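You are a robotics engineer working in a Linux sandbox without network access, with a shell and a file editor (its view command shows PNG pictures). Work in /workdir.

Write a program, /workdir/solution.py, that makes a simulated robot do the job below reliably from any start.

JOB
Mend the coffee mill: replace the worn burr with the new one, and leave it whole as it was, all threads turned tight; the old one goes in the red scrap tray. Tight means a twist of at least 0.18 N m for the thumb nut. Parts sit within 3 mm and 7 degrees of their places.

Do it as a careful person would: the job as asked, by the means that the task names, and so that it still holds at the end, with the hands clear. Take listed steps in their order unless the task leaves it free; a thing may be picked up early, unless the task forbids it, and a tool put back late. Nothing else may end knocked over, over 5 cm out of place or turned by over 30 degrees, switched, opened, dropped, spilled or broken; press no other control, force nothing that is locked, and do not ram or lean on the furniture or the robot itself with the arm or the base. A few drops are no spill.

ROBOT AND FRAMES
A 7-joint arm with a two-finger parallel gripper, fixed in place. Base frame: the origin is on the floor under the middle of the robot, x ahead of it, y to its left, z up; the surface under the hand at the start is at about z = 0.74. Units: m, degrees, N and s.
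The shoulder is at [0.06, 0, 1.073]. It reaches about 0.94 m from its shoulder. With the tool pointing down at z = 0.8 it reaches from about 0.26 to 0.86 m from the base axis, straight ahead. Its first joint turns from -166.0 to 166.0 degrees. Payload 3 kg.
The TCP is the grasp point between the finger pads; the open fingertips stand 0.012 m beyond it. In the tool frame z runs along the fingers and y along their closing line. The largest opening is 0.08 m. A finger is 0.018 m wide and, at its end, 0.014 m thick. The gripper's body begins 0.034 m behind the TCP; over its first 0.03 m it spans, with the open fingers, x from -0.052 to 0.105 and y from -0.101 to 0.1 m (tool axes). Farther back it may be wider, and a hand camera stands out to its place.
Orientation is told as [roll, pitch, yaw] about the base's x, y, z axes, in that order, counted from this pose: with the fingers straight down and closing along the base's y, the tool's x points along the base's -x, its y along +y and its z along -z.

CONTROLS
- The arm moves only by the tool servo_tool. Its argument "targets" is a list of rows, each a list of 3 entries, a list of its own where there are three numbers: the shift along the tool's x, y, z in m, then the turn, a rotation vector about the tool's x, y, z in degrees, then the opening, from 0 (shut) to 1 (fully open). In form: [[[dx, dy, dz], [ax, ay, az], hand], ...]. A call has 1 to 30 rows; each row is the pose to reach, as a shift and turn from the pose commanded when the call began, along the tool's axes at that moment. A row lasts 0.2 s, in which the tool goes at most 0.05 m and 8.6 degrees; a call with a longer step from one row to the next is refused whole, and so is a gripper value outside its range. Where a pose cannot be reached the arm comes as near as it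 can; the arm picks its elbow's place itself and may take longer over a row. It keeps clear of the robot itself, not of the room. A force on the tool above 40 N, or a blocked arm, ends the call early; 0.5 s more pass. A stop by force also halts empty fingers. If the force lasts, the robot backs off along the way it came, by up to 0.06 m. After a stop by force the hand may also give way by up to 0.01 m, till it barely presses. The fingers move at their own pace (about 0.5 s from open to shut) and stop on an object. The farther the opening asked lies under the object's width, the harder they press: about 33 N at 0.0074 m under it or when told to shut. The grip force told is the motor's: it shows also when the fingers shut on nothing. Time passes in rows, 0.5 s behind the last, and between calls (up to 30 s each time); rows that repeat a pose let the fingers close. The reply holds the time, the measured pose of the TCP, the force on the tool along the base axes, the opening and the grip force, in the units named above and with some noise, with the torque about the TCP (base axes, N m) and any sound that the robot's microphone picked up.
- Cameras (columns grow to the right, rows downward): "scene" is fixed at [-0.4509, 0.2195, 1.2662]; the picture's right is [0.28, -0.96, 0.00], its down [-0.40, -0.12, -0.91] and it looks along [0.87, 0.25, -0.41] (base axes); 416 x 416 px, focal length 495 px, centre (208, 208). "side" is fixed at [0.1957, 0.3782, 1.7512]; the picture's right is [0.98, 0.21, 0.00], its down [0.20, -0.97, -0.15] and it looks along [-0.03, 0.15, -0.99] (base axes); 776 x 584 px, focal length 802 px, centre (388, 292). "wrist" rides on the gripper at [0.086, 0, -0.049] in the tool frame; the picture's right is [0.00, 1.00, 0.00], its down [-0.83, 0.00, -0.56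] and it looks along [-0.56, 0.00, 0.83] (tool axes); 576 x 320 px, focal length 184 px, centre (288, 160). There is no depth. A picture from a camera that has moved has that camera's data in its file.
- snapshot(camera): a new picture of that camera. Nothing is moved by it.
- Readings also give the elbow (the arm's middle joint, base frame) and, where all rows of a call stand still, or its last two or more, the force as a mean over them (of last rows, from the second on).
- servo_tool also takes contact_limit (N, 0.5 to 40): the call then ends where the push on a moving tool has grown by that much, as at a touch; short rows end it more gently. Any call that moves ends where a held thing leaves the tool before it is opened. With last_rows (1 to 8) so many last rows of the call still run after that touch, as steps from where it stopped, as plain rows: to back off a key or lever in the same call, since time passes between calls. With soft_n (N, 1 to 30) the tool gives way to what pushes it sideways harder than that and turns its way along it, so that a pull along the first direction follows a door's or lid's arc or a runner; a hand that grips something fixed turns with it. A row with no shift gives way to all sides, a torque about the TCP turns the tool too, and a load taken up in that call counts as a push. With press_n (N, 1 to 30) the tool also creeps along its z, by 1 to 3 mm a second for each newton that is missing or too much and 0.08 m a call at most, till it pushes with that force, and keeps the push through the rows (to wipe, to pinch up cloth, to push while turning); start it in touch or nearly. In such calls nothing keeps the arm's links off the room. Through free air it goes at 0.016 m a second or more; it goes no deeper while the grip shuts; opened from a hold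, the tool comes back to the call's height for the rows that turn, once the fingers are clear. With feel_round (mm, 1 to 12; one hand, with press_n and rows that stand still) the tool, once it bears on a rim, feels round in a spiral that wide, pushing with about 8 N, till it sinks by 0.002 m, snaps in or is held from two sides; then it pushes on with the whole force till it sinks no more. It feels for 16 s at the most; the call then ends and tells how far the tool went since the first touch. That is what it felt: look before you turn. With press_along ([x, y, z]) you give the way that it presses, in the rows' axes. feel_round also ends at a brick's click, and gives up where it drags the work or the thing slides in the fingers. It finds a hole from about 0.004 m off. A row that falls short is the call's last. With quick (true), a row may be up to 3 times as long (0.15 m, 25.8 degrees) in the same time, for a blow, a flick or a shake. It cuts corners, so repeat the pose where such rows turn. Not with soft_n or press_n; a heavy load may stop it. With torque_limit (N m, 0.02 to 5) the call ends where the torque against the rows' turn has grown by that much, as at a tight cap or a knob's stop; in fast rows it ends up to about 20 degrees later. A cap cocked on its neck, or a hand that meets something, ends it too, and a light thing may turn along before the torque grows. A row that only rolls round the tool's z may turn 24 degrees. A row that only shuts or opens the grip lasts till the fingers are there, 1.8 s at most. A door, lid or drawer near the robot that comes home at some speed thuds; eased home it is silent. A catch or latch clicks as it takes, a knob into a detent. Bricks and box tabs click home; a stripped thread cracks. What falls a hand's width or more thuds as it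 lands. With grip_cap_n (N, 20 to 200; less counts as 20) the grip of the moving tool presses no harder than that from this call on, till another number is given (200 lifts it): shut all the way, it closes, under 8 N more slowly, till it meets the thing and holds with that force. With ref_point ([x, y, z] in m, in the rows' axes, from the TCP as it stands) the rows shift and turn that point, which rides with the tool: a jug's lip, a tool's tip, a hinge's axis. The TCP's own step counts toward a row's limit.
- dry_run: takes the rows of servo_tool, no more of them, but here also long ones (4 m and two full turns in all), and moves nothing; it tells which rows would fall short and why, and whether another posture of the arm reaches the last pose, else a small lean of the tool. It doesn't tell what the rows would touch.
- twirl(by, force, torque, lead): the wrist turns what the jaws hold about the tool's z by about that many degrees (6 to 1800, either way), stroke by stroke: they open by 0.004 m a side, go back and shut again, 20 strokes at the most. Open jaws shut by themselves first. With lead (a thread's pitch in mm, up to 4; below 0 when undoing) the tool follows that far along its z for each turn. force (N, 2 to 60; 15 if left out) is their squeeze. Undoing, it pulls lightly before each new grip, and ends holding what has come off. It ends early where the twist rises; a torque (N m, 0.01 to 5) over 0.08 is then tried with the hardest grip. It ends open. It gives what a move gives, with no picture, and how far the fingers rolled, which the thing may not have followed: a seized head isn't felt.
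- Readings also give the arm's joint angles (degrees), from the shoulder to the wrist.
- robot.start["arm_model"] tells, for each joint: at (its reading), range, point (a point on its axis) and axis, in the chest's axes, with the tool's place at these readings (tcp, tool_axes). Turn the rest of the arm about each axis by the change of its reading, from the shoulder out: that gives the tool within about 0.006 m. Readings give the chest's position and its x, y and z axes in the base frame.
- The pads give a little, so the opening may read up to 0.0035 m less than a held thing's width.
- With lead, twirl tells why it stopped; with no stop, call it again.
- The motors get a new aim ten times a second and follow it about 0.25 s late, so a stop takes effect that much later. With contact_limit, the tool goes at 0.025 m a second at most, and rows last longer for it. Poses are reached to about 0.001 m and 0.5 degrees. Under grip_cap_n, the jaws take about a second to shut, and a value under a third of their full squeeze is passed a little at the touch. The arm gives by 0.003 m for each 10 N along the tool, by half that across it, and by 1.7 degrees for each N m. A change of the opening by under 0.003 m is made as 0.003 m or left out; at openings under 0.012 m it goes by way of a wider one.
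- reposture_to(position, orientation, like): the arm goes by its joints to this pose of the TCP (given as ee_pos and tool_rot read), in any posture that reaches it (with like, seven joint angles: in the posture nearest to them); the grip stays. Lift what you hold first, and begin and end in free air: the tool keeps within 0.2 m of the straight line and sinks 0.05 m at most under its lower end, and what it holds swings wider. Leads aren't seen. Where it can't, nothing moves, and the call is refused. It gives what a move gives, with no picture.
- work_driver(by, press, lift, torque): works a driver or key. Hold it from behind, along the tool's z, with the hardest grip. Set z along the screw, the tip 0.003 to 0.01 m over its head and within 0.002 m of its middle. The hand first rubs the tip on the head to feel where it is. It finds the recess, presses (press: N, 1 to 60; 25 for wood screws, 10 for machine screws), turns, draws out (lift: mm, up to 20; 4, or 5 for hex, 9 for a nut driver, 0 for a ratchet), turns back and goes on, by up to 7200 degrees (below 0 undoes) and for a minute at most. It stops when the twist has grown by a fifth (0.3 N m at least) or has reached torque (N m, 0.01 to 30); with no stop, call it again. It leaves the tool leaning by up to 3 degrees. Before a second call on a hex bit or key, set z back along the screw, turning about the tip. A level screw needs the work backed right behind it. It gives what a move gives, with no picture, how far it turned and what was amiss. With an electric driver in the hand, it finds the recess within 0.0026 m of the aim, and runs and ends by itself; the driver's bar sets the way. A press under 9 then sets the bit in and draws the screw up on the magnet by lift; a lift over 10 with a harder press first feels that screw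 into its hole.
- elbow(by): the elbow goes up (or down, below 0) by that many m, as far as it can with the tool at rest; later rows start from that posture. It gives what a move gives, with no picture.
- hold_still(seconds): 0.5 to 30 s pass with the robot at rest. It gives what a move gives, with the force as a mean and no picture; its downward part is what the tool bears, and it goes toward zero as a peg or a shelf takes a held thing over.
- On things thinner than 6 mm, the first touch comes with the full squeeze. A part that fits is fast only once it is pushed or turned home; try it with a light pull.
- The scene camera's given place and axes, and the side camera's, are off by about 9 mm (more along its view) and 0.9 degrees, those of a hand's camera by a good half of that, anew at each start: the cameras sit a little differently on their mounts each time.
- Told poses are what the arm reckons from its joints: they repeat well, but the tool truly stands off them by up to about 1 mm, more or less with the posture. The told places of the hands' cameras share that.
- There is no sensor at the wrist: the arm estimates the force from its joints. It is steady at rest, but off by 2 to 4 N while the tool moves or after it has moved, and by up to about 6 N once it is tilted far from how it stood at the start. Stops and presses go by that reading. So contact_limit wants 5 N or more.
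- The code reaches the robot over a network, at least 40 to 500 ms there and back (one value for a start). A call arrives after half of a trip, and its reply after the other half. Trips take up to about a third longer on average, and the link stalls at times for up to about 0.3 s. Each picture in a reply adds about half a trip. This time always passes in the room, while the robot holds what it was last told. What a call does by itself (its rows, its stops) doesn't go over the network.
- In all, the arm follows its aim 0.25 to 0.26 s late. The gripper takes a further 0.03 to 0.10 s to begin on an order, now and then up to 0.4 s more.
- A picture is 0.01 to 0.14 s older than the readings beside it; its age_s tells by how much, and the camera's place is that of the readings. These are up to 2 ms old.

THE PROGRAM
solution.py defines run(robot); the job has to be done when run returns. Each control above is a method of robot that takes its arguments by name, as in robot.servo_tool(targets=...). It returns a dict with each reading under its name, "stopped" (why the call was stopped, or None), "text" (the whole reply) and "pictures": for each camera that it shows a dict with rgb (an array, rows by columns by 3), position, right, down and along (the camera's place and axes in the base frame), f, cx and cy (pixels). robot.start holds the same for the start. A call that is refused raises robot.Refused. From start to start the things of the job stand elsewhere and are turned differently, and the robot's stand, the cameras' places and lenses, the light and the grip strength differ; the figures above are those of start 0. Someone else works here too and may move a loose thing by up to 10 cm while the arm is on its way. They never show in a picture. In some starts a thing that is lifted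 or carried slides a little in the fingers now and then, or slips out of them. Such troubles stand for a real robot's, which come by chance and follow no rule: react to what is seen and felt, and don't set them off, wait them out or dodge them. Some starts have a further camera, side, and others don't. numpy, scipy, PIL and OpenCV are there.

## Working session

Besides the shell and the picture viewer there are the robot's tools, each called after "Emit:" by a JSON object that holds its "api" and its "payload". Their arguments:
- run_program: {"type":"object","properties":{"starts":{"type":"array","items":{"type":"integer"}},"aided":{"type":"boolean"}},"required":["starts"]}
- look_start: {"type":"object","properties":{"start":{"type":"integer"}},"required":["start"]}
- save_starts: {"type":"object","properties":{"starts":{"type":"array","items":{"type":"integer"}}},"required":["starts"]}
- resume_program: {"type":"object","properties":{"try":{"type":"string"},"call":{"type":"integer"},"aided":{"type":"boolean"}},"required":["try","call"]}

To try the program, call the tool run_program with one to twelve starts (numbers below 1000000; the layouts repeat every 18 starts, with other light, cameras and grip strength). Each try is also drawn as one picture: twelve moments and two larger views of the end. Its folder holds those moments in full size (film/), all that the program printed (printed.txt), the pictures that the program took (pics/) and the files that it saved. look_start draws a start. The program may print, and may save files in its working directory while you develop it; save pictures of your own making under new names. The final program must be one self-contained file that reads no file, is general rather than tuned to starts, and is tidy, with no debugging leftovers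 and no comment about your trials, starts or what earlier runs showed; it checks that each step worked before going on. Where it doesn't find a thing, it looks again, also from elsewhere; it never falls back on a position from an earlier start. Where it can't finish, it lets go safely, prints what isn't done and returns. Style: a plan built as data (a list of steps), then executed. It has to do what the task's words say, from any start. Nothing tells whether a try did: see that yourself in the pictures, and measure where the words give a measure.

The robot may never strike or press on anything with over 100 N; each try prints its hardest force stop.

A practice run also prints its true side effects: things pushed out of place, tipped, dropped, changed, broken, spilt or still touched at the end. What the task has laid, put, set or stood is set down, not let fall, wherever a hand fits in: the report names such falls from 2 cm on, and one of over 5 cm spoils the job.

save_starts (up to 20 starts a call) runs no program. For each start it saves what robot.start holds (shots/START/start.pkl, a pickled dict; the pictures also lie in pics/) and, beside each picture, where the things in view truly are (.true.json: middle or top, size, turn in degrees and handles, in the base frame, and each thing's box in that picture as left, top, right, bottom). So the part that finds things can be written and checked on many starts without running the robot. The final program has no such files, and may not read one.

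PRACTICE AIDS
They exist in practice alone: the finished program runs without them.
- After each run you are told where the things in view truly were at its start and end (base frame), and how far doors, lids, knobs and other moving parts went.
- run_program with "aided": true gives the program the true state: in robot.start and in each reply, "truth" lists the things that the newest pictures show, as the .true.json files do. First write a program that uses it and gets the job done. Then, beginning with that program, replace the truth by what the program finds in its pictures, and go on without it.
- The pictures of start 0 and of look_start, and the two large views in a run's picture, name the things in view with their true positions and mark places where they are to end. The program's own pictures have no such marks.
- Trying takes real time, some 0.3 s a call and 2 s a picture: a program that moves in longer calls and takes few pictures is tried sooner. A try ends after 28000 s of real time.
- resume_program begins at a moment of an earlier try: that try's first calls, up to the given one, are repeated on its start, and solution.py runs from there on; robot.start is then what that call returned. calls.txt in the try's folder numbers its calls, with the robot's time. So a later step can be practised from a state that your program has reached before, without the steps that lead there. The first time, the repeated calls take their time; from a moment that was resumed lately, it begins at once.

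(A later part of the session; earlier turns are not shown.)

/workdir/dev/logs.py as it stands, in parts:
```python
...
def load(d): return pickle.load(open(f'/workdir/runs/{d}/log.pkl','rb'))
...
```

Emit:
{"api": "run_program", "payload": {"starts": [0,1,2,4,5,10,14,15], "aided": true}}

```text
start 0: the program ran to its end; ended at 1156 s after 397 calls; force stops 1, the hardest at 40 N; side effects: cm nut on the floor; picture: runs/012_start0/film.png
truly, at the start (base frame, m): new burr middle [0.363, 0.62, 0.762], turned -120.0 degrees; mill crank middle [0.221, 0.574, 0.882], turned -75.0 degrees; thumb nut middle [0.212, 0.608, 0.89], turned -135.0 degrees; worn burr middle [0.212, 0.608, 0.844], turned -135.0 degrees; scrap top [0.085, 0.515, 0.744], turned -53.0 degrees; fermenting jar leaflet middle [0.429, 0.42, 0.873], turned 45.0 degrees
truly, at the end (base frame, m): new burr middle [0.363, 0.62, 0.762], turned -120.0 degrees; mill crank middle [0.221, 0.574, 0.881], turned -75.0 degrees; thumb nut middle [-0.549, 0.754, 0.013], turned -145.0 degrees; worn burr middle [0.212, 0.608, 0.844], turned -135.0 degrees; scrap top [0.085, 0.515, 0.744], turned -53.0 degrees; rubber seal middle [0.636, 0.134, 0.758], turned -135.0 degrees; fermenting jar leaflet middle [0.428, 0.421, 0.873], turned 45.0 degrees; lid insert middle [0.626, 0.286, 0.748], turned -135.0 degrees; seal rest middle [0.636, 0.134, 0.748], turned -135.0 degrees; chilli jar middle [0.757, 0.318, 0.793], turned 45.0 degrees
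(0.39, 90)] (0.5671 0.2520 0.7519 t90 y93)
  examine thumb nut [(0.37, 90), (0.35, 90), (0.35, 80)] NO TRUE c[-0.549, 0.754, 0.013] t90 y-145.0
  examine thumb nut [(0.38, 75), (0.38, 78), (0.32, 90)] ('(0.5659 0.1899 0.7452 t75 y109)', array([0.5635, 0.1967, 0.7472])) TRUE c[-0.549, 0.754, 0.013] t90 y-145.0
  reach_for stance 0.038 sw0 lean42 [0.562 0.2   0.758]
  reach_for False 
  lying thumb nut [(0.53, 90), (0.47, 90), (0.47, 90)] (0.5881 0.2086 0.7519 t90 y159)
  examine thumb nut [(0.4, 90), (0.37, 71), (0.35, 90)] ('(0.5638 0.2517 0.7519 t90 y80)', array([0.5624, 0.2444, 0.7519])) TRUE c[-0.549, 0.754, 0.013] t90 y-145.0
  reach_for stance 0.057 sw0 lean-18 [0.562 0.243 0.761]
  reach_for False 
  lying thumb nut [(0.52, 90), (0.51, 90), (0.49, 90)] (0.5889 0.2099 0.7519 t90 y-17)
  examine thumb nut [(0.37, 90), (0.37, 79), (0.34, 90)] NO TRUE c[-0.549, 0.754, 0.013] t90 y-145.0
  examine thumb nut [(0.39, 77), (0.39, 90), (0.36, 90)] ('(0.5268 0.2137 0.7454 t77 y16)', array([0.5339, 0.2153, 0.7471])) TRUE c[-0.549, 0.754, 0.013] t90 y-145.0
  reach_for stance 0.038 sw0 lean-15 [0.535 0.215 0.757]
  reach_for False 
  lying thumb nut [(0.4, 90), (0.37, 90), (0.33, 0)] (0.5691 0.2115 0.7519 t90 y-41)
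  examine thumb nut [(0.42, 90), (0.39, 90), (0.36, 90)] ('(0.5747 0.2485 0.7519 t90 y-118)', array([0.5713, 0.2418, 0.7519])) TRUE c[-0.549, 0.754, 0.013] t90 y-145.0
  reach_for stance 0.057 sw0 lean-18 [0.571 0.241 0.761]
  grip missed 0.0443
  lying thumb nut [(0.52, 90), (0.52, 90), (0.52, 90)] (0.5674 0.2094 0.7519 t90 y131)
  examine thumb nut [(0.38, 78), (0.37, 90), (0.34, 90)] ('(0.5725 0.1926 0.7458 t78 y125)', array([0.5689, 0.199 , 0.7474])) TRUE c[-0.549, 0.754, 0.013] t90 y-145.0
  reach_for stance 0.044 sw0 lean45 [0.567 0.202 0.758]
  reach_for False 
  lying thumb nut [(0.51, 90), (0.49, 90), (0.42, 90)] (0.6041 0.1304 0.7519 t90 y-44)
  examine thumb nut [(0.37, 90), (0.33, 90), (0.33, 180)] NO TRUE c[-0.549, 0.754, 0.013] t90 y-145.0
  examine thumb nut [(0.4, 77), (0.32, 90), (0.32, 90)] ('(0.5278 0.2096 0.7457 t77 y15)', array([0.5348, 0.2118, 0.7473])) TRUE c[-0.549, 0.754, 0.013] t90 y-145.0
  reach_for stance 0.039 sw0 lean-15 [0.536 0.212 0.757]
  reach_for False 
Stopped, as the thumb nut could not be taken. Not done: lay the thumb nut aside; lay the crank aside; stand the worn burr in the scrap tray; put the new burr on; put the crank on; put the thumb nut on; check the scrap tray.

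# withdraw 1151.8 real 2133 s, cpu 532 s

start 1: the program ran to its end; ended at 368 s after 167 calls; force stops 0; side effects: none; picture: runs/012_start1/film.png
truly, at the start (base frame, m): new burr middle [0.348, 0.66, 0.762], turned 91.0 degrees; mill crank middle [0.557, 0.575, 0.882], turned 15.0 degrees; thumb nut middle [0.523, 0.566, 0.89], turned -45.0 degrees; worn burr middle [0.523, 0.566, 0.844], turned -45.0 degrees; scrap top [0.581, 0.413, 0.744], turned 24.0 degrees
truly, at the end (base frame, m): new burr middle [0.348, 0.66, 0.762], turned 91.0 degrees; mill crank middle [0.557, 0.575, 0.881], turned 15.0 degrees; thumb nut middle [0.092, 0.13, 0.059], turned -33.0 degrees; worn burr middle [0.523, 0.566, 0.844], turned -45.0 degrees; scrap top [0.581, 0.413, 0.744], turned 24.0 degrees; tower ring middle [0.191, 0.792, 0.75], turned -45.0 degrees; tower ring middle [0.315, 0.916, 0.75], turned -45.0 degrees; fermenting jar leaflet middle [0.712, 0.782, 0.873], turned 135.0 degrees; red scrap tray middle [0.581, 0.413, 0.75], turned 24.0 degrees

# survey 0.0   spot mill [(0.62, 0), (0.3, 0), (0.25, 0)] (0.5197 0.5673 0.7400 t0 y45) 
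  spot leaflet stand [(0.78, 0), (0.35, 0), (0.32, 0)] (0.7131 0.7802 0.7408 t0 y45) 
  spot scrap tray [(0.77, 0), (0.37, 0), (0.23, 0)] (0.5831 0.4159 0.7408 t0 y23) 
  spot new burr [(0.46, 0), (0.24, 0), (0.23, 0)] (0.3475 0.6622 0.7408 t0 y0) 

# take thumb nut 39.5 0.4 1.1 1.8 2.5 3.2 3.9 4.3 5.3 6.1 6.6 7.3 
# park thumb nut 175.2   carry stance 0.013 sw0 lean-0 [0.348 0.531 0.755]
  DROP ('thumb nut', False) share 0.22 from mill 0.096 TRUE c[0.092, 0.13, 0.059] t90 y-33.0
The thumb nut slipped out of the fingers.
  lying thumb nut [(0.16, 90), (0.12, 90), (0.09, 90)] (0.4897 0.5402 0.7534 t90 y25)
  lying thumb nut [(0.1, 0), (0.08, 180), (0.08, 0)] (0.5221 0.5058 0.7408 t0 y0)
  lying thumb nut [(0.1, 90), (0.1, 90), (0.05, 0)] (0.2910 0.5350 0.7534 t90 y-152)
  examine thumb nut [(0.24, 90), (0.17, 0), (0.16, 0)] NO TRUE c[0.092, 0.13, 0.059] t90 y-33.0
  lying thumb nut [(0.21, 90), (0.2, 90), (0.19, 0)] (0.6426 0.4497 0.7534 t90 y-147)
  lying thumb nut [(0.67, 90), (0.42, 90), (0.23, 0)] (0.6661 0.6282 0.7534 t90 y127)
  examine thumb nut [(0.22, 90), (0.18, 90), (0.18, 45)] NO TRUE c[0.092, 0.13, 0.059] t90 y-33.0
  lying thumb nut [(0.49, 90), (0.35, 0), (0.34, 90)] (0.5790 0.6593 0.7534 t90 y-66)
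  examine thumb nut [(0.26, 90), (0.22, 90), (0.15, 0)] NO TRUE c[0.092, 0.13, 0.059] t90 y-33.0
  lying thumb nut [(0.09, 90), (0.08, 0), (0.0, 0)] (0.4900 0.5335 0.7534 t90 y-165)
  lying thumb nut [(0.0, 0), (0.0, 0), (0.0, 0)] (0.5180 0.5552 0.7408 t0 y0)
  lying thumb nut [(0.27, 90), (0.22, 90), (0.2, 90)] (0.4644 0.5439 0.7534 t90 y-146)
  lying thumb nut [(0.19, 0), (0.15, 90), (0.13, 90)] (0.8636 0.7426 0.7408 t0 y-0)
  lying thumb nut [(0.11, 0), (0.07, 90), (0.07, 0)] (0.8783 0.7458 0.7408 t0 y-0)
  lying thumb nut [] []
  lying thumb nut [(0.43, 90), (0.41, 90), (0.4, 90)] (0.4980 1.0956 0.7534 t90 y-10)
Stopped, as the arm finds no place to look from. Not done: lay the thumb nut aside; lay the crank aside; stand the worn burr in the scrap tray; put the new burr on; put the crank on; put the thumb nut on; check the scrap tray.

# withdraw 355.6 real 809 s, cpu 129 s

start 2: the program ran to its end; ended at 562 s after 238 calls; force stops 0; side effects: none; picture: runs/012_start2/film.png
truly, at the start (base frame, m): new burr middle [0.542, 0.48, 0.762], turned 87.0 degrees; mill crank middle [0.415, 0.504, 0.882], turned 15.0 degrees; thumb nut middle [0.382, 0.495, 0.89], turned -45.0 degrees; worn burr middle [0.382, 0.495, 0.844], turned -45.0 degrees; scrap top [0.444, 0.337, 0.744], turned 11.0 degrees; red scrap tray middle [0.444, 0.337, 0.75], turned 11.0 degrees
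truly, at the end (base frame, m): new burr middle [0.719, 0.537, 0.753], turned 70.0 degrees; mill crank middle [0.341, 0.638, 0.755], turned -105.0 degrees; thumb nut middle [0.239, 0.602, 0.747], turned 4.0 degrees; worn burr middle [0.445, 0.337, 0.766], turned 11.0 degrees; scrap top [0.444, 0.337, 0.744], turned 11.0 degrees; red scrap tray middle [0.444, 0.337, 0.75], turned 11.0 degrees; fermenting jar leaflet middle [0.57, 0.712, 0.873], turned 135.0 degrees
 sw0 lean-0 [0.238 0.602 0.754]
  hold moved [ 0.6 -0.1  1. ] [0.  0.1 0. ]
  short -0.8 (goal tilt 0)
  examine thumb nut [(0.79, 0), (0.64, 180), (0.36, 90)] ('(0.2391 0.6014 0.7398 t0 y0)', array([0.2391, 0.6014, 0.7473])) TRUE c[0.239, 0.602, 0.747] t0 y4.0

# park crank 265.5   reach_for stance 0.005 sw0 lean-0 [0.382 0.494 0.881]
  on spindle crank -1.1 0.1
  carry stance 0.004 sw0 lean-0 [0.35  0.67  0.755]
  hold moved [-0.3  0.2 -1.7] [-0.1  2.2 -0.4]
  short -0.1 (goal tilt 0)

# scrap worn burr 305.9   reach_for stance 0.020 sw0 lean-0 [0.382 0.494 0.865]
  on spindle worn burr -1.5 
  carry stance 0.000 sw0 lean0 [0.445 0.337 0.787]
  DROP ('worn burr', False) share 0.23 from mill 0.080 TRUE c[0.386, 0.471, 0.859] t39 y-16.0
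The worn burr slipped out of the fingers.
  lying worn burr [(0.23, 98), (0.09, 0), (0.07, 98)] (0.4362 0.5901 0.7560 t98 y8)
  lying worn burr [(0.31, 98), (0.25, 98), (0.08, 0)] (0.4565 0.4579 0.7560 t98 y-56)
  examine worn burr [(0.26, 72), (0.17, 0), (0.12, 150)] NO TRUE c[0.386, 0.471, 0.859] t39 y-16.0
  lying worn burr [(0.15, 98), (0.1, 98), (0.06, 0)] (0.3136 0.4271 0.7560 t98 y-97)
  examine worn burr [(0.49, 39), (0.29, 12), (0.22, 94)] ('(0.3855 0.4554 0.8411 t39 y85)', array([0.3865, 0.4696, 0.8585])) TRUE c[0.386, 0.471, 0.859] t39 y-16.0
  reach_for stance 0.017 sw0 lean12 [0.387 0.478 0.876]
  carry stance 0.016 sw0 lean-27 [0.314 0.378 0.781]
  hold moved [-2.5 -0.1 -0.6] [ 0.  -2.7 -0. ]
  short 1.3 (goal tilt 0)
  reach_for stance 0.006 sw0 lean-10 [0.314 0.382 0.784]
  spot worn burr [(0.81, 0), (0.22, 0), (0.19, 0)] (0.3141 0.3804 0.7398 t0 y0) 
  carry stance 0.000 sw0 lean-10 [0.445 0.337 0.788]
  spot scrap tray [(0.76, 0), (0.29, 0), (0.2, 0)] (0.4436 0.3383 0.7398 t0 y11) 
  short 0.0 (goal tilt 0)

# put_on new burr 492.2   reach_for stance 0.000 sw0 lean-0 [0.542 0.479 0.783]
  spot new burr [(0.68, 0), (0.17, 0), (0.17, 0)] (0.5417 0.4790 0.7398 t0 y0) 
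  carry stance 0.020 sw0 lean0 [0.382 0.494 0.865]
  DROP ('new burr', True) share 0.58 from mill 0.027 TRUE c[0.719, 0.537, 0.753] t99 y70.0
The new burr slipped out of the fingers.
  examine new burr [(0.69, 165), (0.57, 172), (0.55, 135)] ('(0.3817 0.4926 0.8268 t165 y-149)', array([0.3847, 0.4976, 0.8051])) TRUE c[0.719, 0.537, 0.753] t99 y70.0
  reach_for None
Stopped, as the hand cannot get at the new burr. Not done: put the new burr on; put the crank on; put the thumb nut on; check the scrap tray.

# withdraw 528.8 real 1653 s, cpu 746 s

start 4: the program ran to its end; ended at 212 s after 109 calls; force stops 0; side effects: none; picture: runs/012_start4/film.png
truly, at the start (base frame, m): new burr middle [0.215, 0.482, 0.762], turned -161.0 degrees; mill crank middle [0.415, 0.504, 0.882], turned 15.0 degrees; thumb nut middle [0.382, 0.495, 0.89], turned -45.0 degrees; worn burr middle [0.382, 0.495, 0.844], turned -45.0 degrees; scrap top [0.389, 0.358, 0.744], turned 46.0 degrees; red scrap tray middle [0.389, 0.358, 0.75], turned 46.0 degrees
truly, at the end (base frame, m): new burr middle [0.215, 0.482, 0.762], turned -161.0 degrees; mill crank middle [0.416, 0.504, 0.881], turned 15.0 degrees; thumb nut middle [0.325, 0.584, 0.747], turned -23.0 degrees; worn burr middle [0.382, 0.495, 0.844], turned -45.0 degrees; scrap top [0.389, 0.358, 0.744], turned 46.0 degrees; fermenting jar leaflet middle [0.57, 0.712, 0.873], turned 135.0 degrees; red scrap tray middle [0.389, 0.358, 0.75], turned 46.0 degrees; tower ring middle [0.173, 0.845, 0.75], turned -45.0 degrees; tower ring middle [0.049, 0.721, 0.75], turned -45.0 degrees

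# survey 0.0   spot mill [(0.66, 0), (0.34, 0), (0.31, 0)] (0.3847 0.5046 0.7400 t0 y45) 
  spot leaflet stand [(0.84, 0), (0.48, 0), (0.41, 0)] (0.5683 0.7098 0.7401 t0 y45) 
  spot scrap tray [(0.75, 0), (0.59, 0), (0.27, 0)] (0.3872 0.3572 0.7401 t0 y47) 
  spot new burr [(0.58, 0), (0.22, 0), (0.22, 0)] (0.2134 0.4827 0.7401 t0 y0) 

# take thumb nut 39.5 -0.6 0.2 0.8 1.5 2.2 3.1 3.6 4.4 4.8 5.8 6.5 
# park thumb nut 171.5   carry stance 0.000 sw0 lean-0 [0.272 0.64  0.755]
  DROP ('thumb nut', False) share 0.60 from mill 0.142 TRUE c[0.325, 0.584, 0.747] t0 y-23.0
The thumb nut slipped out of the fingers.
  lying thumb nut [(0.84, 0), (0.77, 180), (0.33, 90)] (0.3243 0.5850 0.7401 t0 y0)
  examine thumb nut [(0.83, 0), (0.59, 180), (0.45, 90)] ('(0.3241 0.5848 0.7401 t0 y0)', array([0.3241, 0.5848, 0.7476])) TRUE c[0.325, 0.584, 0.747] t0 y-23.0
  reach_for None
Stopped, as the hand cannot get at the thumb nut. Not done: lay the thumb nut aside; lay the crank aside; stand the worn burr in the scrap tray; put the new burr on; put the crank on; put the thumb nut on; check the scrap tray.

# withdraw 203.1 real 418 s, cpu 49 s

start 5: the program ran to its end; ended at 293 s after 124 calls; force stops 0; side effects: none; picture: runs/012_start5/film.png
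truly, at the start (base frame, m): new burr middle [0.828, -0.391, 0.762], turned 147.0 degrees; mill crank middle [0.681, -0.451, 0.882], turned -75.0 degrees; thumb nut middle [0.672, -0.417, 0.89], turned -135.0 degrees; worn burr middle [0.672, -0.417, 0.844], turned -135.0 degrees; scrap top [0.512, -0.435, 0.744], turned -50.0 degrees
truly, at the end (base frame, m): new burr middle [0.828, -0.391, 0.762], turned 147.0 degrees; mill crank middle [0.522, -0.504, 0.751], turned -29.0 degrees; thumb nut middle [0.736, -0.248, 0.747], turned -91.0 degrees; worn burr middle [0.672, -0.417, 0.844], turned -135.0 degrees; scrap top [0.511, -0.434, 0.744], turned -51.0 degrees; red scrap tray middle [0.511, -0.434, 0.75], turned -51.0 degrees

# survey 0.0   spot mill [(0.68, 0), (0.37, 0), (0.29, 0)] (0.6755 -0.4182 0.7400 t0 y44) 
  spot leaflet stand [(0.84, 0), (0.46, 0), (0.42, 0)] (0.8860 -0.6055 0.7403 t0 y-45) 
  spot scrap tray [(0.83, 0), (0.45, 0), (0.35, 0)] (0.5139 -0.4341 0.7403 t0 y128) 
  spot new burr [(0.53, 0), (0.26, 0), (0.23, 0)] (0.8293 -0.3909 0.7403 t0 y0) 

# take thumb nut 44.2 -0.3 0.4 0.9 1.8 2.6 3.0 3.8 4.7 5.2 5.9 6.5 
# park thumb nut 186.5   carry stance 0.000 sw0 lean0 [ 0.736 -0.248  0.755]
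  short -0.5 (goal tilt 0)

# park crank 201.8   reach_for stance 0.005 sw0 lean-0 [ 0.673 -0.417  0.882]
  on spindle crank -1.0 0.4
  carry stance 0.014 sw0 lean0 [ 0.533 -0.557  0.755]
The crank slipped out of the fingers.
  lying crank [(0.63, 90), (0.42, 90), (0.38, 90)] (0.4840 -0.4993 0.7515 t90 y-30)
  examine crank [(0.72, 90), (0.39, 90), (0.37, 90)] ('(0.4848 -0.4993 0.7515 t90 y-30)', array([ 0.5232, -0.5033,  0.7515])) TRUE c[0.522, -0.504, 0.751] t90 y-29.0
  reach_for None
Stopped, as the hand cannot get at the crank. Not done: lay the crank aside; stand the worn burr in the scrap tray; put the new burr on; put the crank on; put the thumb nut on; check the scrap tray.

# withdraw 258.3 real 641 s, cpu 99 s

start 10: the program ran to its end; ended at 566 s after 187 calls; force stops 0; side effects: none; picture: runs/012_start10/film.png
truly, at the start (base frame, m): new burr middle [0.611, 0.309, 0.762], turned -77.0 degrees; mill crank middle [0.612, 0.4, 0.882], turned -120.0 degrees; thumb nut middle [0.63, 0.43, 0.89], turned -180.0 degrees; worn burr middle [0.63, 0.43, 0.844], turned 180.0 degrees; scrap top [0.48, 0.515, 0.744], turned 91.0 degrees; rubber seal middle [0.595, -0.205, 0.758], turned 180.0 degrees; fermenting jar leaflet middle [0.65, 0.144, 0.873], turned 0.0 degrees; seal rest middle [0.595, -0.205, 0.748], turned -180.0 degrees
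truly, at the end (base frame, m): new burr middle [0.611, 0.309, 0.762], turned -77.0 degrees; mill crank middle [0.721, 0.086, 0.754], turned 146.0 degrees; thumb nut middle [0.457, 0.371, 0.747], turned 73.0 degrees; worn burr middle [0.63, 0.43, 0.844], turned -180.0 degrees; scrap top [0.48, 0.515, 0.744], turned 91.0 degrees; red scrap tray middle [0.48, 0.515, 0.75], turned 91.0 degrees; fermenting jar leaflet middle [0.65, 0.144, 0.873], turned 0.0 degrees; tower ring middle [1.025, 0.505, 0.75], turned -180.0 degrees
0.23, 0)] (0.6377 0.4320 0.7400 t0 y2) 
  spot leaflet stand [(0.64, 0), (0.44, 0), (0.36, 0)] (0.6521 0.1464 0.7396 t0 y-90) 
  spot scrap tray [(0.77, 0), (0.44, 0), (0.3, 0)] (0.4797 0.5142 0.7396 t0 y92) 
  spot new burr [(0.62, 0), (0.2, 0), (0.15, 0)] (0.6107 0.3096 0.7396 t0 y-0) 

# take thumb nut 39.9 -0.2 0.2 1.1 1.7 2.4 3.1 4.3 4.5 5.5 6.3 6.8 
# park thumb nut 182.8   carry stance 0.006 sw0 lean-0 [0.459 0.37  0.754]
  DROP ('thumb nut', False) share 0.86 from mill 0.180 TRUE c[0.478, 0.387, 0.747] t0 y71.0
The thumb nut slipped out of the fingers.
  lying thumb nut [(0.15, 180), (0.11, 90), (0.08, 0)] (0.4729 0.3838 0.7546 t180 y-180)
  lying thumb nut [(0.78, 0), (0.72, 180), (0.49, 90)] (0.4763 0.3885 0.7396 t0 y0)
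  examine thumb nut [(0.75, 0), (0.59, 180), (0.37, 90)] ('(0.4771 0.3875 0.7396 t0 y0)', array([0.4771, 0.3875, 0.7471])) TRUE c[0.478, 0.387, 0.747] t0 y71.0
  reach_for stance 0.000 sw0 lean-0 [0.477 0.387 0.754]
  spot thumb nut [(0.77, 0), (0.21, 0), (0.19, 0)] (0.4779 0.3873 0.7396 t0 y0) 
  carry stance 0.006 sw0 lean-0 [0.457 0.37  0.754]
  short -0.1 (goal tilt 0)

# park crank 264.4   reach_for stance 0.006 sw0 lean-0 [0.629 0.43  0.881]
  on spindle crank -0.9 -0.5
  carry stance 0.052 sw-30 lean0 [0.725 0.302 0.754]
  DROP ('crank', False) share 0.10 from mill 0.058 TRUE c[0.721, 0.086, 0.754] t90 y146.0
The crank slipped out of the fingers.
  examine crank [(0.35, 90), (0.33, 90), (0.23, 90)] NO TRUE c[0.721, 0.086, 0.754] t90 y146.0
  lying crank [(0.13, 90), (0.06, 0), (0.0, 90)] (0.5399 0.4834 0.7508 t90 y-69)
  lying crank [(0.25, 90), (0.24, 90), (0.23, 90)] (0.7033 0.3447 0.7508 t90 y-179)
  lying crank [(0.2, 90), (0.09, 0), (0.05, 90)] (0.5747 0.5410 0.7508 t90 y-37)
  lying crank [(0.42, 0), (0.39, 0), (0.38, 0)] (0.9673 0.4617 0.7396 t0 y-15)
  examine crank [(0.18, 90), (0.17, 90), (0.17, 90)] NO TRUE c[0.721, 0.086, 0.754] t90 y146.0
  lying crank [(0.18, 90), (0.14, 0), (0.13, 0)] (0.6318 0.5203 0.7508 t90 y-169)
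  lying crank [(0.5, 90), (0.45, 90), (0.43, 90)] (0.6525 0.4842 0.7508 t90 y178)
  examine crank [(0.46, 90), (0.44, 90), (0.36, 90)] ('(0.6672 0.4869 0.7508 t90 y-180)', array([0.632 , 0.4711, 0.7508])) TRUE c[0.721, 0.086, 0.754] t90 y146.0
  reach_for None
Stopped, as the hand cannot get at the crank. Not done: lay the crank aside; stand the worn burr in the scrap tray; put the new burr on; put the crank on; put the thumb nut on; check the scrap tray.

# withdraw 532.2 real 1199 s, cpu 306 s

start 14: the program ran to its end; ended at 285 s after 128 calls; force stops 0; side effects: none; picture: runs/012_start14/film.png
truly, at the start (base frame, m): new burr middle [0.3, 0.525, 0.762], turned -76.0 degrees; mill crank middle [0.486, 0.575, 0.882], turned 15.0 degrees; thumb nut middle [0.453, 0.566, 0.89], turned -45.0 degrees; worn burr middle [0.453, 0.566, 0.844], turned -45.0 degrees; scrap top [0.583, 0.465, 0.744], turned -32.0 degrees
truly, at the end (base frame, m): new burr middle [0.3, 0.525, 0.762], turned -76.0 degrees; mill crank middle [0.562, 0.354, 0.751], turned -151.0 degrees; thumb nut middle [0.31, 0.674, 0.747], turned -17.0 degrees; worn burr middle [0.452, 0.566, 0.844], turned -46.0 degrees; scrap top [0.585, 0.465, 0.744], turned -31.0 degrees; red scrap tray middle [0.585, 0.465, 0.75], turned -31.0 degrees; fermenting jar leaflet middle [0.641, 0.782, 0.873], turned 135.0 degrees

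# survey 0.0   spot mill [(0.68, 0), (0.34, 0), (0.28, 0)] (0.4565 0.5683 0.7400 t0 y45) 
  spot leaflet stand [(0.85, 0), (0.5, 0), (0.49, 0)] (0.6415 0.7786 0.7399 t0 y45) 
  spot scrap tray [(0.78, 0), (0.45, 0), (0.41, 0)] (0.5820 0.4656 0.7399 t0 y148) 
  spot new burr [(0.6, 0), (0.19, 0), (0.17, 0)] (0.2993 0.5247 0.7399 t0 y0) 

# take thumb nut 40.1 -0.7 0.0 0.9 1.6 2.3 3.0 3.6 4.3 4.9 5.7 6.5 
# park thumb nut 173.6   carry stance 0.000 sw0 lean-0 [0.309 0.674 0.755]
  short -0.4 (goal tilt 0)

# park crank 189.9   reach_for stance 0.005 sw0 lean-0 [0.453 0.566 0.881]
  on spindle crank -1.2 -0.0
  carry stance 0.002 sw0 lean-0 [0.473 0.385 0.754]
  DROP ('crank', False) share 0.20 from mill 0.076 TRUE c[0.562, 0.354, 0.751] t90 y-151.0
The crank slipped out of the fingers.
  lying crank [(0.57, 90), (0.51, 90), (0.46, 90)] (0.4370 0.5019 0.7511 t90 y135)
  examine crank [(0.47, 90), (0.43, 90), (0.42, 90)] ('(0.4421 0.4920 0.7511 t90 y135)', array([0.4279, 0.5279, 0.7511])) TRUE c[0.562, 0.354, 0.751] t90 y-151.0
  reach_for None
Stopped, as the hand cannot get at the crank. Not done: lay the crank aside; stand the worn burr in the scrap tray; put the new burr on; put the crank on; put the thumb nut on; check the scrap tray.

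# withdraw 251.5 real 661 s, cpu 126 s

start 15: the program ran to its end; ended at 271 s after 126 calls; force stops 0; side effects: cm nut on the floor; picture: runs/012_start15/film.png
truly, at the start (base frame, m): new burr middle [0.595, 0.618, 0.762], turned -123.0 degrees; mill crank middle [0.451, 0.61, 0.882], turned 15.0 degrees; thumb nut middle [0.417, 0.601, 0.89], turned -45.0 degrees; worn burr middle [0.417, 0.601, 0.844], turned -45.0 degrees; scrap top [0.45, 0.433, 0.744], turned 58.0 degrees
truly, at the end (base frame, m): new burr middle [0.595, 0.618, 0.762], turned -123.0 degrees; mill crank middle [0.451, 0.61, 0.881], turned 15.0 degrees; thumb nut middle [0.134, 0.377, 0.007], turned -78.0 degrees; worn burr middle [0.417, 0.601, 0.844], turned -45.0 degrees; scrap top [0.45, 0.433, 0.744], turned 58.0 degrees; red scrap tray middle [0.45, 0.433, 0.75], turned 58.0 degrees; fermenting jar leaflet middle [0.605, 0.818, 0.873], turned 135.0 degrees

# survey 0.0   spot mill [(0.68, 0), (0.33, 0), (0.31, 0)] (0.4183 0.6023 0.7400 t0 y45) 
  spot leaflet stand [(0.83, 0), (0.42, 0), (0.42, 0)] (0.6041 0.8162 0.7400 t0 y46) 
  spot scrap tray [(0.8, 0), (0.51, 0), (0.33, 0)] (0.4521 0.4310 0.7400 t0 y60) 
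  spot new burr [(0.58, 0), (0.25, 0), (0.2, 0)] (0.5953 0.6188 0.7400 t0 y-0) 

# take thumb nut 39.3 0.4 0.4 1.2 2.0 2.7 3.4 4.1 4.8 5.5 6.1 6.8 
# park thumb nut 171.5   carry stance 0.000 sw0 lean0 [0.265 0.696 0.754]
  DROP ('thumb nut', False) share 0.97 from mill 0.179 TRUE c[0.134, 0.377, 0.007] t0 y-78.0
The thumb nut slipped out of the fingers.
  lying thumb nut [(0.28, 90), (0.25, 90), (0.2, 0)] (0.1506 0.8502 0.7526 t90 y-151)
  lying thumb nut [(0.39, 90), (0.37, 90), (0.36, 90)] (0.1338 0.8326 0.7526 t90 y-173)
  examine thumb nut [(0.22, 90), (0.15, 90), (0.14, 90)] NO TRUE c[0.134, 0.377, 0.007] t0 y-78.0
  examine thumb nut [(0.42, 98), (0.4, 90), (0.34, 90)] ('(0.3934 0.5597 0.7686 t98 y53)', array([0.3889, 0.5538, 0.7675])) TRUE c[0.134, 0.377, 0.007] t0 y-78.0
  reach_for None
Stopped, as the hand cannot get at the thumb nut. Not done: lay the thumb nut aside; lay the crank aside; stand the worn burr in the scrap tray; put the new burr on; put the crank on; put the thumb nut on; check the scrap tray.

# withdraw 237.9 real 646 s, cpu 137 s
```

```bash
cd /workdir/dev && cat > t21.py <<'EOF'
from holds import *
for run in sys.argv[1:]:
    log=load(run)
    for i,(name,k,r) in enumerate(log):
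        if 'left the tool' in (r.get('stopped') or '') or ('_drop' in k.get('stack',[])[:2] and name=='servo_tool' and k['targets'][0][2]>0):
            print(run,i,name,k['stack'][:4])
            for j in range(i-3,i+2):
                n,kk,q=log[j]
                if 'ee_pos' in q: print('   ',j,n,q['clock'],q['ee_pos'],q['tool_rot'][2],q['grip_width'],np.round(kk.get('position',0),3),[(x['name'][:6],x['centre'],x['tilt']) for x in q['truth'] if x['name'] in N and (x['tilt']>5 or abs(x['centre'][2]-q['ee_pos'][2])<0.03)],[l for l in q['text'].split('\n') if 'heard' in l])
EOF
python t21.py 011_start14 012_start5 012_start0 012_start1 012_start15 012_start10| cut -c1-300
```

```text
011_start14 97 reposture_to ['swing', 'go', 'carry', 'park']
    94 servo_tool 168.2 [0.4532, 0.5652, 0.9315] -160.0 0.0248 0 [('thumb ', [0.454, 0.565, 0.924], 0)] []
    96 reposture_to 172.9 [0.4535, 0.5648, 0.961] -160.0 0.0248 [0.453 0.565 0.962] [('thumb ', [0.454, 0.565, 0.954], 0)] []
    97 reposture_to 175.3 [0.376, 0.6277, 0.9496] 135.9 0.0 [0.309 0.673 0.962] [('thumb ', [0.39, 0.655, 0.755], 88)] ['heard: thud']
012_start5 110 reposture_to ['swing', '_drop', 'go', 'carry']
    107 servo_tool 215.6 [0.6725, -0.417, 0.881] -74.8 0.0429 0 [('mill c', [0.681, -0.451, 0.881], 4)] []
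    108 servo_tool 216.9 [0.6724, -0.4171, 0.8811] -74.8 0.0213 0 [('mill c', [0.681, -0.451, 0.881], 4)] []
    109 servo_tool 219.2 [0.6726, -0.4173, 0.9317] -74.8 0.0213 0 [('mill c', [0.682, -0.451, 0.931], 4)] []
    110 reposture_to 224.6 [0.5712, -0.5264, 0.9322] -19.5 0.0 [ 0.533 -0.557  0.932] [('mill c', [0.529, -0.506, 0.762], 84)] ['heard: thud']
    111 reposture_to 225.8 [0.5708, -0.5265, 0.9599] -19.5 0.0 [ 0.571 -0.526  0.96 ] [('mill c', [0.522, -0.504, 0.751], 90)] []
012_start0 144 servo_tool ['rows', '_drop', 'go', 'carry']
    141 servo_tool 393.1 [0.2106, 0.6082, 0.9319] -139.4 0.0246 0 [('thumb ', [0.21, 0.608, 0.925], 0)] []
    142 reposture_to 401.7 [0.2106, 0.6082, 0.9615] -139.3 0.0246 [0.211 0.608 0.962] [('thumb ', [0.21, 0.608, 0.955], 0)] []
    143 reposture_to 402.7 [0.2034, 0.6098, 0.9592] -139.4 0.0246 [0.203 0.61  0.96 ] [('thumb ', [0.203, 0.609, 0.953], 0)] []
    144 servo_tool 404.6 [0.1632, 0.6149, 0.9601] -139.3 0.0596 0 [('thumb ', [-0.866, 0.481, 0.035], 34)] ['heard: thud, thud, thud, thud']
    145 servo_tool 406.9 [0.1633, 0.6149, 0.96] -139.3 0.0 0 [('thumb ', [-0.666, 0.671, 0.013], 90)] []
012_start1 97 servo_tool ['rows', '_drop', 'go', 'carry']
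    94 servo_tool 173.8 [0.5241, 0.566, 0.9115] -164.3 0.0245 0 [('thumb ', [0.523, 0.566, 0.903], 0)] []
    95 servo_tool 175.2 [0.5235, 0.5662, 0.9325] -164.3 0.0245 0 [('thumb ', [0.523, 0.566, 0.925], 0)] []
    96 reposture_to 183.4 [0.4645, 0.5764, 0.9202] 162.9 0.0245 [0.465 0.576 0.92 ] [('thumb ', [0.464, 0.576, 0.912], 2)] []
    97 servo_tool 185.2 [0.4281, 0.5615, 0.924] 162.9 0.0598 0 [('thumb ', [0.086, 0.133, 0.058], 86)] ['heard: thud']
    98 servo_tool 187.2 [0.4282, 0.5614, 0.9238] 162.9 0.0 0 [('thumb ', [0.092, 0.13, 0.059], 90)] []
012_start15 97 servo_tool ['rows', '_drop', 'go', 'carry']
    94 servo_tool 171.5 [0.4174, 0.6003, 0.9321] -155.7 0.0251 0 [('thumb ', [0.418, 0.6, 0.925], 0)] []
    95 reposture_to 177.0 [0.4171, 0.6004, 0.9625] -155.7 0.0251 [0.417 0.6   0.962] [('thumb ', [0.418, 0.6, 0.956], 0)] []
    96 reposture_to 180.2 [0.2708, 0.6927, 0.9595] 102.8 0.0251 [0.271 0.693 0.96 ] [('thumb ', [0.272, 0.692, 0.952], 0)] []
    97 servo_tool 182.0 [0.2659, 0.696, 0.9619] 102.5 0.0601 0 [('thumb ', [0.132, 0.361, 0.013], 71)] ['heard: thud, thud, thud']
    98 servo_tool 184.2 [0.266, 0.6959, 0.9619] 102.5 0.0 0 [] []
012_start10 96 servo_tool ['rows', '_drop', 'go', 'carry']
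    93 servo_tool 181.3 [0.6274, 0.431, 0.9093] -178.3 0.0245 0 [('mill c', [0.612, 0.399, 0.881], 4), ('thumb ', [0.626, 0.431, 0.902], 0)] []
    94 servo_tool 182.8 [0.6272, 0.4308, 0.9318] -178.3 0.0245 0 [('thumb ', [0.626, 0.431, 0.925], 0)] []
    95 reposture_to 192.9 [0.4762, 0.3874, 0.9269] 28.4 0.0245 [0.477 0.387 0.927] [('thumb ', [0.478, 0.387, 0.92], 2)] []
    96 servo_tool 194.8 [0.4592, 0.37, 0.9318] 28.4 0.0595 0 [] ['heard: thud']
    97 servo_tool 197.0 [0.4592, 0.37, 0.9317] 28.4 0.0 0 [] []
012_start10 144 servo_tool ['rows', '_drop', 'go', 'carry']
    141 servo_tool 278.1 [0.6291, 0.4305, 0.9306] 60.3 0.0214 0 [('mill c', [0.612, 0.399, 0.931], 3)] []
    142 reposture_to 285.1 [0.6296, 0.4303, 1.02] 60.3 0.0214 [0.629 0.43  1.021] [('mill c', [0.612, 0.399, 1.02], 3)] []
    143 reposture_to 286.3 [0.6409, 0.417, 1.0165] 71.7 0.0214 [0.641 0.417 1.016] [('mill c', [0.63, 0.383, 1.017], 3)] []
    144 servo_tool 288.1 [0.6647, 0.3847, 1.0168] 72.2 0.0605 0 [('mill c', [0.721, 0.086, 0.754], 90)] ['heard: thud, thud']
    145 servo_tool 290.2 [0.6647, 0.3847, 1.0169] 72.2 0.0 0 [('mill c', [0.721, 0.086, 0.754], 90)] []
```

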